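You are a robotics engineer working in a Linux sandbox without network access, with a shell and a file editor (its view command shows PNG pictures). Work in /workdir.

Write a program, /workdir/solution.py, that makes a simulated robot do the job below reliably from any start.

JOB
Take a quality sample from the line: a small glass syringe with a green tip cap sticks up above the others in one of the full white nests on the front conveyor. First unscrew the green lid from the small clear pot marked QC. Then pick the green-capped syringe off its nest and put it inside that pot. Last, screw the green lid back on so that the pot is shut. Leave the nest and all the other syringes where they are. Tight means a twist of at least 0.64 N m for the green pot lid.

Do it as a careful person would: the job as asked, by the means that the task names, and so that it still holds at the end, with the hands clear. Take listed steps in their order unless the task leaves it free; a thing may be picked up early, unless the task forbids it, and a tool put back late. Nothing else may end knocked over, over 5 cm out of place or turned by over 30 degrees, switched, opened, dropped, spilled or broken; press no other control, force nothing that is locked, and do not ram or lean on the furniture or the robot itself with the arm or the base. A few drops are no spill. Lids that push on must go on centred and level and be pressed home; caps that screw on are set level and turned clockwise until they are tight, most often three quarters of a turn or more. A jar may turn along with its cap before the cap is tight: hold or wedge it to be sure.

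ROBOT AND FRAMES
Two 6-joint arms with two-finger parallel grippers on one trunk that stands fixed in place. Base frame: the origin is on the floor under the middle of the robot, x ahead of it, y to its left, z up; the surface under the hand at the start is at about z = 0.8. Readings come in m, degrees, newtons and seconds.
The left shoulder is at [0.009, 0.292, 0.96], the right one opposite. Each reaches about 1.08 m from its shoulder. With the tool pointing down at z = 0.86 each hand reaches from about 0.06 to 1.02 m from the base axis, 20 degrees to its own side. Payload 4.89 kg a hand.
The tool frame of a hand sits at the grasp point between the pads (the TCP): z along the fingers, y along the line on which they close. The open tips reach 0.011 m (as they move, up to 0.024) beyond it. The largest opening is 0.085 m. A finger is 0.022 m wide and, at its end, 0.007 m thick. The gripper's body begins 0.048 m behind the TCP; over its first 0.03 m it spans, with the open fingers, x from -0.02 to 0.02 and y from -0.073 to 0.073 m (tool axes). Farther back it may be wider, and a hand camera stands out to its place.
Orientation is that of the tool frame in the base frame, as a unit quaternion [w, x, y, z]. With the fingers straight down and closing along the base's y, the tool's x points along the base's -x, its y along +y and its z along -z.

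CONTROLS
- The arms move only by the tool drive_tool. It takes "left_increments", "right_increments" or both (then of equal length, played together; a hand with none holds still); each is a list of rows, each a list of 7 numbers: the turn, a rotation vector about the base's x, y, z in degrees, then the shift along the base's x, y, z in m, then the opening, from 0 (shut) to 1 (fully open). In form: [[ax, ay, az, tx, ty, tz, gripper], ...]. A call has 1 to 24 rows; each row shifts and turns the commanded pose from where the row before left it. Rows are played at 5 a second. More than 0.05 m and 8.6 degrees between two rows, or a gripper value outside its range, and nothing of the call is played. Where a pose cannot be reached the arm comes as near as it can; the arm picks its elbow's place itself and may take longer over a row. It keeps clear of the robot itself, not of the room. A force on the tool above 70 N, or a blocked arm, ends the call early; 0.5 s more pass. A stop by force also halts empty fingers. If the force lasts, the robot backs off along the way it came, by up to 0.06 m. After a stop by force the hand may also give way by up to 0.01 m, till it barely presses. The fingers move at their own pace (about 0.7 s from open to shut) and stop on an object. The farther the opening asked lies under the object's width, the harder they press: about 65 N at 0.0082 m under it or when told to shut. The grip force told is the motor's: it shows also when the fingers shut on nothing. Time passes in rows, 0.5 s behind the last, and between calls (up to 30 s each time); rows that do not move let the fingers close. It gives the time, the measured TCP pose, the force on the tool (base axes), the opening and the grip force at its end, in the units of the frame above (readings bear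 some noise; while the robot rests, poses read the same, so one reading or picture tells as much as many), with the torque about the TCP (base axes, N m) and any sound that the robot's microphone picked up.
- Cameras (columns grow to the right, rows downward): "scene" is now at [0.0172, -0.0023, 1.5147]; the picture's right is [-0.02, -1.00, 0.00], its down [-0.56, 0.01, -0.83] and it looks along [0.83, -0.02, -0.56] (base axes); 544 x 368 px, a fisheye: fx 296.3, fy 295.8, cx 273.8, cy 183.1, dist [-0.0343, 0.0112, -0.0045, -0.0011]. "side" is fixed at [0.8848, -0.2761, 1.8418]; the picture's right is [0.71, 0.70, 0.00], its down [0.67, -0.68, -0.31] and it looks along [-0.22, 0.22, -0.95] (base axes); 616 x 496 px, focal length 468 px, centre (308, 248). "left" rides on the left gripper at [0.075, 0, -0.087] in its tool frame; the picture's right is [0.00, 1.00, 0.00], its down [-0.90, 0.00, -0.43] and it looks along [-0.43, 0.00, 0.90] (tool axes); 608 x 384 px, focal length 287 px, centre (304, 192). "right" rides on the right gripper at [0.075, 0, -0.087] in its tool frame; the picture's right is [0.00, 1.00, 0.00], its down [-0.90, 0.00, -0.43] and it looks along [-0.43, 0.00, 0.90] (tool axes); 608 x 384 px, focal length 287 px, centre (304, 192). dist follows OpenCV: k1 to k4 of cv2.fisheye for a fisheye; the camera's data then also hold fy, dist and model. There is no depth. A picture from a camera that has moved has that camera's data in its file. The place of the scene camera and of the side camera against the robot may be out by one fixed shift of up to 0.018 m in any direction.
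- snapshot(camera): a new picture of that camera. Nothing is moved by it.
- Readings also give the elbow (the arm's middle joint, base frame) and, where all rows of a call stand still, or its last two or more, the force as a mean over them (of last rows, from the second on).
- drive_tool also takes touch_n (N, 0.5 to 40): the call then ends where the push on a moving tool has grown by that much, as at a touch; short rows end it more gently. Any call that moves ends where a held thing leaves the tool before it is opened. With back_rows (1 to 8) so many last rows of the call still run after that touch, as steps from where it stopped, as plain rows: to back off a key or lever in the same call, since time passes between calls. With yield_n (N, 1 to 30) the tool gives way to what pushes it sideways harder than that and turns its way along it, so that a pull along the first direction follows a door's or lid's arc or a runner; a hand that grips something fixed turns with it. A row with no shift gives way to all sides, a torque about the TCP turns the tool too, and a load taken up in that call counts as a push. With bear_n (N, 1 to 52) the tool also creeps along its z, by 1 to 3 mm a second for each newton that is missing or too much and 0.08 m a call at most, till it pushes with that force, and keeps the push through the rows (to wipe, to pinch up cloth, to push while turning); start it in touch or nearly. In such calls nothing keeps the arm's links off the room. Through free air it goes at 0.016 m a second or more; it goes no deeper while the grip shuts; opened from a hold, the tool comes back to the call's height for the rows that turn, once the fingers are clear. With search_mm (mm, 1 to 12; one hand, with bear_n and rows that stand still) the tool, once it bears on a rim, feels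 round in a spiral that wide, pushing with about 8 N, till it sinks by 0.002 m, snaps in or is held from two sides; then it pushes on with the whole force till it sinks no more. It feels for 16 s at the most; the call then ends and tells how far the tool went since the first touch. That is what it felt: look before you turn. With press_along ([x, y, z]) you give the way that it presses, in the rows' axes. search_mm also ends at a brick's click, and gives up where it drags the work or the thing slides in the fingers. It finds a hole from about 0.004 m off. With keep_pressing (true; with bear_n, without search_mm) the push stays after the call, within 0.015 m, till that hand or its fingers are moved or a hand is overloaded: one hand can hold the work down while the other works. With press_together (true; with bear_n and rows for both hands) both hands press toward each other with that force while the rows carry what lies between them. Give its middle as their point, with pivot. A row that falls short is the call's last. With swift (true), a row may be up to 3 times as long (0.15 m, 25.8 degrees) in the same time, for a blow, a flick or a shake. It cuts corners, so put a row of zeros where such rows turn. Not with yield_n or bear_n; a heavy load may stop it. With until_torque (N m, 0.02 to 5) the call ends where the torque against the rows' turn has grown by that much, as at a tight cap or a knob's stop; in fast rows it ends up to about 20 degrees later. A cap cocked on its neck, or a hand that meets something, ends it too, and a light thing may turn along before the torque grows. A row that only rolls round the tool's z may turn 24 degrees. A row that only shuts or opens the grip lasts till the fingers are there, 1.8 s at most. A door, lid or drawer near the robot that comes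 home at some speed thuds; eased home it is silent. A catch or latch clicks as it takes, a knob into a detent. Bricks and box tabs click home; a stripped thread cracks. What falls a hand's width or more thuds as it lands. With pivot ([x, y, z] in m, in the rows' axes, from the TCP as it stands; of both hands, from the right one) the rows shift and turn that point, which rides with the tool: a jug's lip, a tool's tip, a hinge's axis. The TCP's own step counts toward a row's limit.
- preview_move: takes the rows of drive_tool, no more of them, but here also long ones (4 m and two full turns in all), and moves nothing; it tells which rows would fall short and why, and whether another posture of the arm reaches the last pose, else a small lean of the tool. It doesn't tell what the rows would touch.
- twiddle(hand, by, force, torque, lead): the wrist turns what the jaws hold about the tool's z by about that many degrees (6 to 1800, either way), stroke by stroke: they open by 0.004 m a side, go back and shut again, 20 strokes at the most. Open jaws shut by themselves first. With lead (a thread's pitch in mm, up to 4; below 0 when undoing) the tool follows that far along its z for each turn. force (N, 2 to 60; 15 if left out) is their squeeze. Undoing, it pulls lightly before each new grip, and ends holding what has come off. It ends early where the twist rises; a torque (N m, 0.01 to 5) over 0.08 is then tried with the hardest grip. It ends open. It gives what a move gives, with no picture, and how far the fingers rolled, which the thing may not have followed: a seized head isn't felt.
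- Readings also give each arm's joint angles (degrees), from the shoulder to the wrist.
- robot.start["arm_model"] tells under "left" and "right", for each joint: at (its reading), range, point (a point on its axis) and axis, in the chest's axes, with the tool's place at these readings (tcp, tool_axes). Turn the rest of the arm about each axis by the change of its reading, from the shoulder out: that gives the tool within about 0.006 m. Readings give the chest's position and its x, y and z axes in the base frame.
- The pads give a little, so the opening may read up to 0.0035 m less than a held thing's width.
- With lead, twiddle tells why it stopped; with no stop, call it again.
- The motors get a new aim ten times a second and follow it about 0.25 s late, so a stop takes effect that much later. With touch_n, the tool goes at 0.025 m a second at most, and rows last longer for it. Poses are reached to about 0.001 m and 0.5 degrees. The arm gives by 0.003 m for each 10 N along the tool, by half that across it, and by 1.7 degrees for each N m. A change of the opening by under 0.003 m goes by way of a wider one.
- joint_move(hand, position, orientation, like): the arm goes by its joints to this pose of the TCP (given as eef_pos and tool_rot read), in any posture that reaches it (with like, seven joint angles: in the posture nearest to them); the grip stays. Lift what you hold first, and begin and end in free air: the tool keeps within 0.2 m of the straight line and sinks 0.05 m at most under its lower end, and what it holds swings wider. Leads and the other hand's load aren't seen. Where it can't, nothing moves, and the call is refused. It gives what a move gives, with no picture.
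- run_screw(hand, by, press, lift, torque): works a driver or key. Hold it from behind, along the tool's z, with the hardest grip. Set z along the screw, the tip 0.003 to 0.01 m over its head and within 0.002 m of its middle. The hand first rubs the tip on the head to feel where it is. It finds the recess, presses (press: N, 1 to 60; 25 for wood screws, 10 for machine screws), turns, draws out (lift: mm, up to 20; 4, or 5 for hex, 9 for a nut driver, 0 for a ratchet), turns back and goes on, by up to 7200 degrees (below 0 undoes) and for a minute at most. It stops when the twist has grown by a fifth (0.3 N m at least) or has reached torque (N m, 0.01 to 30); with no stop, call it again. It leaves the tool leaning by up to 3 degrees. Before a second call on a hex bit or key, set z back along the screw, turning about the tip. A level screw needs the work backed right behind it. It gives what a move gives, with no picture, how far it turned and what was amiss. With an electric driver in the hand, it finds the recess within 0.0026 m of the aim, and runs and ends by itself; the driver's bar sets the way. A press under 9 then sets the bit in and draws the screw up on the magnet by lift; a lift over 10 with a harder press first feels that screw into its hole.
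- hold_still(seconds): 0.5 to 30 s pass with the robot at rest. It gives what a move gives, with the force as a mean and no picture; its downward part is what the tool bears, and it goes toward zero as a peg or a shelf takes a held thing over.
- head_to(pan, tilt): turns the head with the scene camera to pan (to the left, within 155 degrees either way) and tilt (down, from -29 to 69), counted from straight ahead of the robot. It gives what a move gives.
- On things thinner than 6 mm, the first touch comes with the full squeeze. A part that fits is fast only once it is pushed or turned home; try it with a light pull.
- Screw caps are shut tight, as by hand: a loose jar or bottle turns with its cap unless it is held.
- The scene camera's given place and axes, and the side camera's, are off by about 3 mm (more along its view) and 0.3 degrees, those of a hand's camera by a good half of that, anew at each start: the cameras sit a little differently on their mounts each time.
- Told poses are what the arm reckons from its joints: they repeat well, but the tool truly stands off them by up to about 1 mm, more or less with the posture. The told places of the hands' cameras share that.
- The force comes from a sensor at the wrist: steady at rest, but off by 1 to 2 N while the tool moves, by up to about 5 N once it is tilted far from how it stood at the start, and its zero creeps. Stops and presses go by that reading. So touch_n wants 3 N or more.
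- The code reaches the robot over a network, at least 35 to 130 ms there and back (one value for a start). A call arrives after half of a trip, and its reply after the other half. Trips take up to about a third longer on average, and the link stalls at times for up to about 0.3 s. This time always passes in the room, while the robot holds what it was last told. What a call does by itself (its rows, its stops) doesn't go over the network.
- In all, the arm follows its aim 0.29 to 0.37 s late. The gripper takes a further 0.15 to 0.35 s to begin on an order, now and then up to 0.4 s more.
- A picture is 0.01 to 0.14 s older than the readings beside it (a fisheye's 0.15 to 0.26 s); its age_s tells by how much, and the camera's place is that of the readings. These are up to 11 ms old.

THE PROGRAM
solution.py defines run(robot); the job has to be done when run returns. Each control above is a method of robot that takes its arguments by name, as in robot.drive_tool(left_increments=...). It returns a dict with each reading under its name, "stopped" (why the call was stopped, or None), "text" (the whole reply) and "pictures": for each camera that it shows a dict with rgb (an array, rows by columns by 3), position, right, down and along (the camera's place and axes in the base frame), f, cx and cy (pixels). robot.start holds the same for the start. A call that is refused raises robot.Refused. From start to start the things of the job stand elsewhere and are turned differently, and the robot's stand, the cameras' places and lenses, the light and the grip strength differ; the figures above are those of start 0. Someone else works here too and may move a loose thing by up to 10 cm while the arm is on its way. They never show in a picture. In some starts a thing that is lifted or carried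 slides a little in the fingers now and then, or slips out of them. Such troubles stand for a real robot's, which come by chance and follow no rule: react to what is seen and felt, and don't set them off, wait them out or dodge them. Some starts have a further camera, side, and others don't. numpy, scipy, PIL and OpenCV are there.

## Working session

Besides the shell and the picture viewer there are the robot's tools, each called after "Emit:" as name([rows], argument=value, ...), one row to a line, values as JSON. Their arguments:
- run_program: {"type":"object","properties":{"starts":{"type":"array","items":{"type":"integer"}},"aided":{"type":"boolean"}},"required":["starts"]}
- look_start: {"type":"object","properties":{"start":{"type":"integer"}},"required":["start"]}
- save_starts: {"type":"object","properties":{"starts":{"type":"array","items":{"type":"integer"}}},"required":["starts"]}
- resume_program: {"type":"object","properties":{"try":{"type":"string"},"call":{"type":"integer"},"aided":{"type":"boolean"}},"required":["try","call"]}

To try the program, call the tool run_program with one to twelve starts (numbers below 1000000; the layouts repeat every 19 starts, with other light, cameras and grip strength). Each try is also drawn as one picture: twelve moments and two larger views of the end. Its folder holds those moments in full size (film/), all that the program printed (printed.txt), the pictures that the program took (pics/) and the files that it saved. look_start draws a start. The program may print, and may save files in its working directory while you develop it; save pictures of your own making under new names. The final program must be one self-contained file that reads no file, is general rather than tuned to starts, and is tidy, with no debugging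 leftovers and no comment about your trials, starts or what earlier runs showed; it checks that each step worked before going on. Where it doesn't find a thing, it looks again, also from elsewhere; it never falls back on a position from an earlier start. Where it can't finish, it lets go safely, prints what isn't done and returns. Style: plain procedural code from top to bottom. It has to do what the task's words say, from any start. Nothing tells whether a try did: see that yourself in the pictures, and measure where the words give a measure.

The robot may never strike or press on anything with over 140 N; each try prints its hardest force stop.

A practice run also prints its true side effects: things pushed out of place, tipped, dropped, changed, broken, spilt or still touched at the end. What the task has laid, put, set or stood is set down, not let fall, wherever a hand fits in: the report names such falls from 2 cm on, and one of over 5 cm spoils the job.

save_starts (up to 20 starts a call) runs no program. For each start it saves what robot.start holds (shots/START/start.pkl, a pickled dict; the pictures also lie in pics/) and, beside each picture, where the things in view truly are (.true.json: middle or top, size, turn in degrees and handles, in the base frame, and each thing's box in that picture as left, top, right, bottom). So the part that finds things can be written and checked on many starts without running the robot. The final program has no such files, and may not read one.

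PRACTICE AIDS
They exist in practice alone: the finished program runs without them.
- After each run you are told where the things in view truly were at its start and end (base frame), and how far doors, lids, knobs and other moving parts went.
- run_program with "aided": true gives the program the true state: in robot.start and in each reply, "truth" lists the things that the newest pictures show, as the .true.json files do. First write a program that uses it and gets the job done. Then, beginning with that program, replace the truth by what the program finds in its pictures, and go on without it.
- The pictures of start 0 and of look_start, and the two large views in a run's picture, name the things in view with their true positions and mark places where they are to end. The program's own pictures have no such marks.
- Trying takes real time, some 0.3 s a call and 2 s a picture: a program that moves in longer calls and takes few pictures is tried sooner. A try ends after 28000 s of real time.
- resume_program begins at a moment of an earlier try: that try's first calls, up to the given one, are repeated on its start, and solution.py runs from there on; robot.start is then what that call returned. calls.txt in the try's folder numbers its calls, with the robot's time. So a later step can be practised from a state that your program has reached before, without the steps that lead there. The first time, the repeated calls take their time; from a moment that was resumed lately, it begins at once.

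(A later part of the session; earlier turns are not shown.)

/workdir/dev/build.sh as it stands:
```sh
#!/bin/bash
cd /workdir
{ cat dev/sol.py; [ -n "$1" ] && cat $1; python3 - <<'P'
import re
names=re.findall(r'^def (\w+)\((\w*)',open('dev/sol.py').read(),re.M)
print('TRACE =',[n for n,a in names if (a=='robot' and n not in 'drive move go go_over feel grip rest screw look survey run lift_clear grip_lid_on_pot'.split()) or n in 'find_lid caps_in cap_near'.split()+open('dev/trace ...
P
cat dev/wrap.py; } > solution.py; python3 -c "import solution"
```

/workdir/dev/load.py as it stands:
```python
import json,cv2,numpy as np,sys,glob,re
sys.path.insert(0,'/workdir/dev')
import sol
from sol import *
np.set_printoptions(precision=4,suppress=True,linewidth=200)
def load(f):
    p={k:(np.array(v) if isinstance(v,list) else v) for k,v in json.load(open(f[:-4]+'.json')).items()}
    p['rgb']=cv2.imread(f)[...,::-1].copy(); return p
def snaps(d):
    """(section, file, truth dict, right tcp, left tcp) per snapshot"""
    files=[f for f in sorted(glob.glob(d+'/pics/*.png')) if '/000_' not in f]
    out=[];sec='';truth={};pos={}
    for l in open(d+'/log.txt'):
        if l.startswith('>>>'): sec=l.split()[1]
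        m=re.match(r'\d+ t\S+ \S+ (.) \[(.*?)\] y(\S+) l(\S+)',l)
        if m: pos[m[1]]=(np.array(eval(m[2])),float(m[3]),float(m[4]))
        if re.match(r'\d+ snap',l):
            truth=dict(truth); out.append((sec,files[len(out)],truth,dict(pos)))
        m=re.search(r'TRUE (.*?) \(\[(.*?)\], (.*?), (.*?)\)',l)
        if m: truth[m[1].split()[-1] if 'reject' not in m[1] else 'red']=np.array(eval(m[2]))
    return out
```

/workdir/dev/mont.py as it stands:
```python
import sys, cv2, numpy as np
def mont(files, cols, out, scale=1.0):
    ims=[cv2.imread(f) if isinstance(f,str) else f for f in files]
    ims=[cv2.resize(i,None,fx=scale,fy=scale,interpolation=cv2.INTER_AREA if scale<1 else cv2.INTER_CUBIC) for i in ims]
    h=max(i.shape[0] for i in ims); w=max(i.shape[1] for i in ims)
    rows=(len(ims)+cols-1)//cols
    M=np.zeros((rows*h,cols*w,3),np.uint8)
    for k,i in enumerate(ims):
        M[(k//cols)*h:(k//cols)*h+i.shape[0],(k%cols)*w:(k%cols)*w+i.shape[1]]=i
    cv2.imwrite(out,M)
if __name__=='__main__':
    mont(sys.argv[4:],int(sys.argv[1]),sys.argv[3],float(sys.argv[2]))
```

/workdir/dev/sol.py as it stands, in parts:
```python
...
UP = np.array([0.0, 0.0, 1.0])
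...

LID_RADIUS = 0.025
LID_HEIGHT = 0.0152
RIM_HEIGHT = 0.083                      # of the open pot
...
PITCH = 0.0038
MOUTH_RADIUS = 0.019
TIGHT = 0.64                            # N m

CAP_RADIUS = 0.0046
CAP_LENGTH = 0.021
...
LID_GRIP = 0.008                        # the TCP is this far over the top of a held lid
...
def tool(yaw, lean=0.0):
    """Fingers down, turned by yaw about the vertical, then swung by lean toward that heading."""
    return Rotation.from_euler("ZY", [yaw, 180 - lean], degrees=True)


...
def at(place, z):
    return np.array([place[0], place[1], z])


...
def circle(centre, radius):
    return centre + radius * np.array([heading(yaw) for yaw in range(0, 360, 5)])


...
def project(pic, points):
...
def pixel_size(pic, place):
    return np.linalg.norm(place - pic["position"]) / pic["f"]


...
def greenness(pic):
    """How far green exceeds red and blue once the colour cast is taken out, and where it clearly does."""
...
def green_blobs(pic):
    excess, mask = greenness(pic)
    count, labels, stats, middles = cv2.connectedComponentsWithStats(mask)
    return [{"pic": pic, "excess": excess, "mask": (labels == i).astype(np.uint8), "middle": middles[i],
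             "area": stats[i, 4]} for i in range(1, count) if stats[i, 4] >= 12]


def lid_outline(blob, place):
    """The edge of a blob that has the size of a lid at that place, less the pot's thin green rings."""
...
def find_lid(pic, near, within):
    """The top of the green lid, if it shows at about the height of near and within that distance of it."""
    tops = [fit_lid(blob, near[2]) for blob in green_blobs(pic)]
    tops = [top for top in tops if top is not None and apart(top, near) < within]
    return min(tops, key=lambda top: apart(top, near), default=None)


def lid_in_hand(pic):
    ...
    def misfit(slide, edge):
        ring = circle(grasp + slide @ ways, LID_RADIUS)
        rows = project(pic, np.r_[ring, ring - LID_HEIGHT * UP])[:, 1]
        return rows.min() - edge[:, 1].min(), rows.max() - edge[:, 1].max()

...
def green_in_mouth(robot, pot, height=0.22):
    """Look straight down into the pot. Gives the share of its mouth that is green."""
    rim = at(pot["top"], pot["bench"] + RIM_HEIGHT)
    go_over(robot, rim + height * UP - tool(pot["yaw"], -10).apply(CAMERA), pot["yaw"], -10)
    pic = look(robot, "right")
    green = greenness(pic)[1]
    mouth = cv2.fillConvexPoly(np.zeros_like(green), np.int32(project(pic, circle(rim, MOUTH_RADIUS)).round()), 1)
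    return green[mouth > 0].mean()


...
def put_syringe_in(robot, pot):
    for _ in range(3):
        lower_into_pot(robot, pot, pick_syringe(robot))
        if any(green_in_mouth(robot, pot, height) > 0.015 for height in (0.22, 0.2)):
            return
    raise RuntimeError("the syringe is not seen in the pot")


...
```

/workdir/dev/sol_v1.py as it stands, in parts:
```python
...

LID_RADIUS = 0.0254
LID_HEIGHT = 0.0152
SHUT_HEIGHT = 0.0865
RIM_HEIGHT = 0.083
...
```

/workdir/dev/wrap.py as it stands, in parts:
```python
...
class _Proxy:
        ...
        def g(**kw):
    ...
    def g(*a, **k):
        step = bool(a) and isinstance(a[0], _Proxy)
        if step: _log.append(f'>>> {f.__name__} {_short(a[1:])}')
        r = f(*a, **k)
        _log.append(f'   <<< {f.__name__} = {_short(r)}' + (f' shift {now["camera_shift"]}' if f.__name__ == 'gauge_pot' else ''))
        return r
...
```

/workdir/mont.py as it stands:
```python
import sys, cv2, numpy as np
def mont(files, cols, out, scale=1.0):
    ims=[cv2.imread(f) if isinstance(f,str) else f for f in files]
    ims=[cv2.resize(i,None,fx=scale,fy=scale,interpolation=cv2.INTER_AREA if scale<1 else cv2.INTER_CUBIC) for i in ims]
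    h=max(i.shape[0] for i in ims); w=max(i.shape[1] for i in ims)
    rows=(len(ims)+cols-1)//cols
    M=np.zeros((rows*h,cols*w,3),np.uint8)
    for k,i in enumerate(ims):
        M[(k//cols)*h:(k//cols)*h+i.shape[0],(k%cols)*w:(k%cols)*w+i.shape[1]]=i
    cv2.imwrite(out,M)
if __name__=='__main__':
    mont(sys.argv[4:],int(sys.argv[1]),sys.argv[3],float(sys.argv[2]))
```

```bash
cd /workdir && grep -H "green_in_mouth =" runs/013_start*/log.txt | sed 's/.*start//;s/\/log.txt: *<<< green_in_mouth//' | tr '\n' ';'; echo; for s in 26 28; do grep "gauge_pot =" runs/013_start$s/log.txt; sed -n '/>>> seat_lid/,/>>> screw_tight/p' runs/013_start$s/log.txt | cut -c1-125; done; sed -n '/>>> lower_into/,/<<< lower_into/p' runs/013_start26/log.txt | cut -c1-125
cd dev && cat > e3.py <<'E'
from load import *
import mont
T=[]
for d in sorted(glob.glob('/workdir/runs/013_start*')):
    S=[s for s in snaps(d) if s[0]=='green_in_mouth']
    for sec,f,t,pos in S[1:]:
        pic=load(f); u,v=project(pic,at(t['pot'],0.883)).astype(int)
        T.append(pic['rgb'][v-45:v+45,u-45:u+45,::-1])
mont.mont(T,4,'/workdir/v/a.png',3.0)
E
python3 e3.py
```

```text
23 = 0.0;23 = 0.0181;26 = 0.0;26 = 0.0221;27 = 0.0;27 = 0.0492;28 = 0.0;28 = 0.0192;29 = 0.0;29 = 0.0503;7 = 0.0;7 = 0.0098;7 = 0.0131;
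   <<< gauge_pot = None shift [-0.0026 -0.0006  0.0021]
>>> seat_lid [{'top': [0.5414, 0.0354, 0.8864], 'shut': [0.5427, 0.0342, 0.8842], 'yaw': 126.7932, 'bench': 0.7999, 'spot': [
108 t192.2 drive r [0.5519, -0.1343, 0.939] y89.8 l-0.2 F[0.4, -0.4, -0.5] Tz0.0 w0.0499 g81.4 
109 t195.3 drive r [0.5415, 0.0347, 0.9385] y171.7 l-0.3 F[0.3, -0.3, -0.4] Tz0.0 w0.0499 g78.7 
110 snap right
      TRUE green pot lid ([0.541, 0.034, 0.929], -86.0, 0)
   <<< lid_in_hand = [0.5396, 0.035, 0.9347]
111 t197.0 drive r [0.5434, 0.0355, 0.9118] y171.9 l-0.0 F[0.4, -0.1, 0.2] Tz0.02 w0.0499 g79.2 
112 t200.9 drive r [0.5434, 0.0354, 0.9] y171.7 l-0.0 F[0.5, -0.2, 0.8] Tz0.02 w0.0499 g79.4 ['stopped in row 16 (right hand)
113 t206.7 drive r [0.5413, 0.035, 0.8919] y171.9 l-0.2 F[1.3, 0.0, 1.7] Tz0.04 w0.0499 g78.9 ['the right tool went since the
114 t208.6 drive r [0.5413, 0.035, 0.8919] y171.9 l-0.2 F[0.4, -0.5, 0.5] Tz0.03 w0.0665 g0.1 
115 snap left
      TRUE quality sample pot ([0.541, 0.035, 0.842], -91.0, 0)
      TRUE green capped syringe ([0.54, 0.035, 0.835], 34.0, 26)
      TRUE green pot lid ([0.541, 0.034, 0.882], -86.0, 0)
   <<< find_lid = [0.5425, 0.0333, 0.8875]
   <<< seat_lid = True
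>>> screw_tight [{'top': [0.5414, 0.0354, 0.8864], 'shut': [0.5427, 0.0342, 0.8842], 'yaw': 126.7932, 'bench': 0.7999, 'spot'
   <<< gauge_pot = None shift [-0.0007 -0.0004  0.0008]
>>> seat_lid [{'top': [0.5908, 0.0341, 0.8865], 'shut': [0.5903, 0.0344, 0.8823], 'yaw': 129.199, 'bench': 0.8, 'spot': [0.60
105 t183.4 drive r [0.6009, -0.1341, 0.9395] y90.0 l-0.2 F[-0.1, 0.5, -0.3] Tz-0.03 w0.0504 g74.8 
106 t186.7 drive r [0.5899, 0.034, 0.9393] y174.2 l0.0 F[0.1, -0.7, -0.1] Tz-0.03 w0.0504 g74.8 
107 snap right
      TRUE green capped syringe ([0.591, 0.035, 0.834], 33.0, 28)
      TRUE green pot lid ([0.591, 0.034, 0.924], -91.0, 0)
   <<< lid_in_hand = [0.5888, 0.0341, 0.9298]
108 t188.2 drive r [0.593, 0.0332, 0.9179] y174.2 l-0.1 F[-0.5, 0.7, 1.1] Tz-0.02 w0.0504 g74.5 
109 t191.8 drive r [0.5927, 0.0333, 0.9062] y174.2 l-0.0 F[0.2, -0.2, 1.4] Tz-0.03 w0.0504 g74.6 ['stopped in row 16 (right h
110 t198.5 drive r [0.5897, 0.0346, 0.8976] y174.2 l-0.1 F[-0.1, -0.1, 1.7] Tz-0.03 w0.0504 g74.7 ['the right tool went since
111 t200.2 drive r [0.5898, 0.0346, 0.8977] y174.2 l-0.1 F[-0.2, 0.2, 0.4] Tz-0.02 w0.066 g0.1 
112 snap left
      TRUE quality sample pot ([0.591, 0.034, 0.842], -91.0, 1)
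      TRUE green capped syringe ([0.591, 0.034, 0.833], 34.0, 34)
      TRUE green pot lid ([0.59, 0.034, 0.882], -91.0, 1)
   <<< find_lid = [0.5904, 0.0348, 0.8855]
   <<< seat_lid = True
>>> screw_tight [{'top': [0.5908, 0.0341, 0.8865], 'shut': [0.5903, 0.0344, 0.8823], 'yaw': 129.199, 'bench': 0.8, 'spot': [0
>>> lower_into_pot [{'top': [0.5414, 0.0354, 0.8864], 'shut': [0.5427, 0.0342, 0.8842], 'yaw': 126.7932, 'bench': 0.7999, 'sp
88 t154.0 drive r [0.5351, 0.0438, 1.0179] y127.1 l14.5 F[0.1, 0.1, 0.1] Tz0.01 w0.0163 g83.2 
89 snap right
      TRUE green capped syringe ([0.539, 0.038, 0.978], 18.0, 15)
   <<< cap_near = [0.5406, 0.0351, 0.9572]
90 t155.5 drive r [0.5361, 0.0437, 0.9735] y127.0 l14.5 F[-0.2, 0.4, 0.3] Tz0.01 w0.0163 g84.3 
91 t158.2 drive r [0.536, 0.0437, 0.9432] y127.0 l14.5 F[-0.2, -0.2, 0.1] Tz0.0 w0.0163 g83.8 
92 t161.2 drive r [0.5446, 0.0319, 0.9148] y127.0 l14.6 F[-0.4, 0.6, 0.6] Tz0.01 w0.0163 g83.9 
93 t165.2 drive r [0.545, 0.0317, 0.9025] y127.0 l14.5 F[0.0, 0.1, 1.5] Tz0.0 w0.0163 g83.6 ['stopped in row 17 (right hand):
94 t166.1 drive r [0.544, 0.0315, 0.9033] y127.0 l14.5 F[-0.2, 0.0, 0.3] Tz0.01 w0.0163 g83.9 
95 t167.7 drive r [0.5447, 0.032, 0.9033] y127.0 l14.5 F[-0.5, 0.2, -0.2] Tz0.0 w0.0232 g0.2 
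   <<< lower_into_pot = None
```

View /workdir/v/a.png

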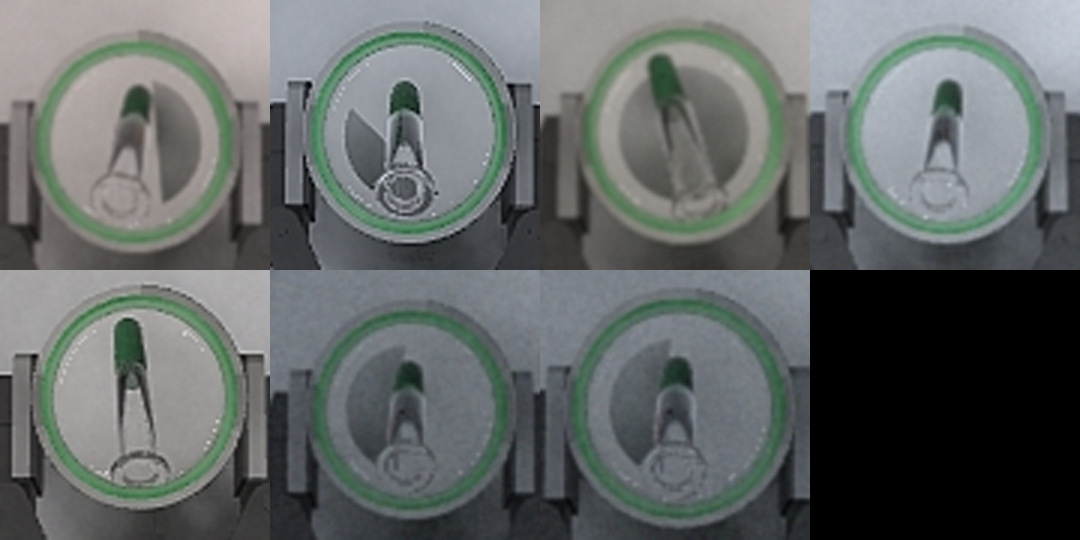

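```bash
cd /workdir/dev && cat > e4.py <<'E'
from load import *
for d in sorted(glob.glob('/workdir/runs/013_start*')):
    S=[s for s in snaps(d) if s[0]=='green_in_mouth']
    o=[]
    for sec,f,t,pos in S:
        pic=load(f); ex,g=greenness(pic)
        m=cv2.fillConvexPoly(np.zeros_like(g),np.int32(project(pic,circle(at(t['pot'],0.883),0.015)).round()),1)>0
        o.append((round(float(ex[m].max()),1),int((ex[m]>5).sum()),int(g[m].sum()),int(m.sum())))
    print(d[-7:],o)
def inhand(pic,c,R,rad):
    blob=max(green_blobs(pic),key=lambda b:b['area'])
    rows=lid_outline(blob,c)[:,1]
    def top(o): return c+R.apply([o[0],0,o[1]])
    def misfit(o):
        v=project(pic,np.r_[circle(top(o),rad),circle(top(o)-LID_HEIGHT*UP,rad)])[:,1]
        return v.min()-rows.min(),v.max()-rows.max()
    return top(least_squares(misfit,[0,LID_GRIP],x_scale=1e-3).x)
for R0,rad in ((0.025,0.025),(0.025,0.0245),(0.0254,0.025),(0.0252,0.0247)):
  sol.LID_RADIUS=R0
  A=[];SH=[]
  for d in sorted(glob.glob('/workdir/runs/01[013]_start*')):
    S=snaps(d); txt=open(d+'/log.txt').read()
    if 'seat_lid' not in txt: continue
    top=np.array(eval(re.search(r">>> unscrew \[\{'top': (\[.*?\])",txt)[1]))
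    sec,f,t,pos=[s for s in S if s[0]=='gauge_pot'][0]
    seen=find_lid(load(f),top,0.02); sh=tool(pos['r'][1]).inv().apply(top-seen); SH.append(sh*1000)
    sec,f,t,pos=[s for s in S if s[0]=='seat_lid'][0]
    pic=load(f); c=pos['r'][0]; R=tool(*pos['r'][1:])
    pic['position']=pic['position']+R.apply(sh)
    A.append(1000*R.inv().apply(inhand(pic,c,R,rad)-t['lid']-0.0076*UP))
  print(R0,rad,np.mean(A,0),np.std(A,0),'shift',np.mean(SH,0),np.std(SH,0))
E
python3 e4.py
```

```text
start23 [(0.9, 0, 0, 1424), (18.3, 103, 42, 1414)]
start26 [(1.1, 0, 0, 1381), (18.4, 117, 51, 1408)]
start27 [(0.8, 0, 0, 1399), (26.0, 134, 81, 1423)]
start28 [(2.0, 0, 0, 1397), (20.3, 110, 43, 1394)]
start29 [(1.9, 0, 0, 1404), (27.1, 132, 64, 1402)]
_start7 [(3.3, 0, 0, 1392), (12.9, 72, 22, 1403), (13.9, 84, 36, 1705)]
0.025 0.025 [-1.3408 -0.008   1.9501] [0.7964 0.4326 0.5492] shift [-1.4992  0.5015  2.6693] [1.2489 1.2427 1.7797]
0.025 0.0245 [-0.1015 -0.008   0.3048] [0.7977 0.4326 0.5573] shift [-1.4992  0.5015  2.6693] [1.2489 1.2427 1.7797]
0.0254 0.025 [-0.1761 -0.008   0.0025] [0.7745 0.4326 0.5477] shift [-0.3345  0.5036  0.7216] [1.2564 1.2571 1.7923]
0.0252 0.0247 [-0.0193 -0.008  -0.0062] [0.7848 0.4326 0.5485] shift [-0.9213  0.5023  1.7002] [1.2507 1.25   1.7819]
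```

```bash
cd /workdir/dev && cat > e5.py <<'E'
from load import *
for d in sorted(glob.glob('/workdir/runs/01[013]_start*')):
    S=[s for s in snaps(d) if s[0] in('find_syringe','search_cap')][:6]
    o=[]
    t0=snaps(d)[0][2].get('syringe')
    for sec,f,t,pos in S:
        pic=load(f); cap=at(t['syringe'],0.928); uv=project(pic,cap)
        B=[b for b in green_blobs(pic) if np.linalg.norm(b['middle']-uv)<12]
        if not B: o.append(None); continue
        b=max(B,key=lambda b:b['area'])
        o.append(f"{b['excess'][b['mask']>0].max():.0f}/{b['area']}/{b['area']*pixel_size(pic,cap)**2/(2*CAP_RADIUS*CAP_LENGTH):.2f}")
    print(d[-7:],int(np.median(pic['rgb'])),*o)
print(sorted(int(np.median(cv2.imread(f))) for f in glob.glob('/workdir/shots/*/pics/*right.png')))
E
python3 e5.py
```

```text
start10 135 40/82/0.86 41/97/1.02 48/316/0.90 50/368/1.04 48/387/0.86 48/634/0.92
start11 117 39/104/0.84 40/128/0.87 42/356/1.01 41/379/1.08 41/397/0.88 42/672/0.95
start12 125 41/93/0.89 44/116/0.97 43/325/0.94 45/371/1.07 46/391/0.86 50/642/0.92
start13 120 39/73/0.83 38/93/0.95 39/318/0.93 42/362/1.04 40/410/0.90 40/664/0.95
_start2 105 37/84/0.80 32/108/0.90 40/345/0.99 40/373/1.08 40/409/0.91 40/646/0.95
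_start3 112 35/75/0.71 33/100/0.83 37/324/0.92 36/363/1.03 36/405/0.89 36/664/0.95
_start4 123 45/104/0.84 46/126/0.87 44/329/0.94 47/365/1.05 44/392/0.88 47/637/0.93
_start5 93 39/87/0.92 34/97/0.80 37/336/0.95 41/342/0.97 38/386/0.84 36/622/0.86
_start6 129 45/77/0.87 46/103/1.04 48/317/0.92 48/373/1.07 48/396/0.87 46/643/0.93
_start7 95 29/102/0.93 28/96/0.65 32/325/0.94 32/320/0.93 33/358/0.82 31/595/0.88
_start8 125 43/91/0.66 49/136/0.98 43/314/0.90 46/356/1.02 50/374/0.84 45/622/0.91
_start9 124 45/94/0.99 44/96/0.80 42/339/0.96 42/360/1.03 47/410/0.90 47/673/0.96
start14 114 43/95/0.90 44/125/1.04 48/363/1.04 48/409/1.16 47/428/0.95 45/708/1.01
start15 130 41/98/0.79 42/118/0.81 40/327/0.95 41/348/1.01 45/381/0.87 44/617/0.91
start16 127 45/95/0.83 45/124/1.07 47/344/0.97 47/388/1.10 47/410/0.90 46/665/0.95
start17 120 38/85/0.80 38/107/0.89 42/336/0.94 41/367/1.05 40/393/0.88 42/640/0.93
start18 135 45/87/0.83 44/112/0.93 47/347/0.97 47/369/1.03 50/406/0.88 48/664/0.93
start19 131 35/79/0.76 40/108/0.90 41/319/0.91 46/364/1.03 45/393/0.88 46/618/0.90
start20 153 49/97/0.78 52/122/0.83 52/320/0.91 58/359/1.01 57/399/0.87 55/628/0.90
start21 108 39/75/0.71 34/102/0.85 36/311/0.88 39/366/1.04 38/396/0.86 36/653/0.93
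start22 107 40/84/0.80 35/105/0.88 38/317/0.91 39/357/1.02 39/387/0.87 37/623/0.92
start23 115 36/93/0.75 37/122/0.83 36/327/0.93 38/358/1.02 37/393/0.87 36/634/0.93
start24 127 44/91/0.97 48/97/0.81 44/327/0.96 46/351/1.02 47/380/0.86 47/618/0.91
start25 118 35/60/0.68 33/84/0.86 39/312/0.89 43/360/1.03 39/357/0.80 41/605/0.88
start23 121 36/90/0.73 34/117/0.80 36/326/0.92 38/359/1.02 38/396/0.86 38/657/0.93
start26 113 34/111/1.02 38/102/0.70 37/365/1.04 39/350/1.00 39/383/0.84 40/646/0.91
start27 123 44/94/0.68 43/140/1.00 44/342/0.94 45/384/1.07 48/423/0.91 45/686/0.94
start28 115 42/84/0.90 40/92/0.77 42/345/0.97 42/352/0.97 43/383/0.83 38/627/0.88
start29 114 42/82/0.87 41/104/1.09 40/339/0.94 39/390/1.09 40/417/0.89 39/680/0.93
_start7 95 31/104/0.95 28/91/0.62 34/338/0.95 32/326/0.92 33/374/0.82 31/612/0.87
[130, 133, 143, 144, 146, 157, 157, 158, 158, 159, 160, 160, 160, 160, 161, 161, 163, 165, 166, 166, 167, 167, 169, 169, 170, 171, 172, 177, 177, 179, 180, 181, 183, 183, 186, 187, 188, 188, 229]
```

```bash
cd /workdir && python3 - <<'E'
s=open('dev/sol.py').read()
def rep(a,b):
    global s
    assert s.count(a)==1,(s.count(a),a)
    s=s.replace(a,b)
rep("LID_RADIUS = 0.025\n","LID_RADIUS = 0.0254\nLID_EDGE_RADIUS = 0.025                 # at its rounded edges\n")
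rep("ring = circle(grasp + slide @ ways, LID_RADIUS)","ring = circle(grasp + slide @ ways, LID_EDGE_RADIUS)")
rep("MOUTH_RADIUS = 0.019\n","MOUTH_RADIUS = 0.015                    # well inside the green collar\n")
rep('''    green = greenness(pic)[1]
    mouth = cv2.fillConvexPoly(np.zeros_like(green), np.int32(project(pic, circle(rim, MOUTH_RADIUS)).round()), 1)
    return green[mouth > 0].mean()''','''    excess, mask = greenness(pic)
    mouth = cv2.fillConvexPoly(np.zeros_like(mask), np.int32(project(pic, circle(rim, MOUTH_RADIUS)).round()), 1)
    return np.mean(excess[mouth > 0] > 5.5)''')
rep("for height in (0.22, 0.2))","for height in (0.22, 0.26))")
open('dev/sol.py','w').write(s)
E
dev/build.sh
```

```text
(no output)
```

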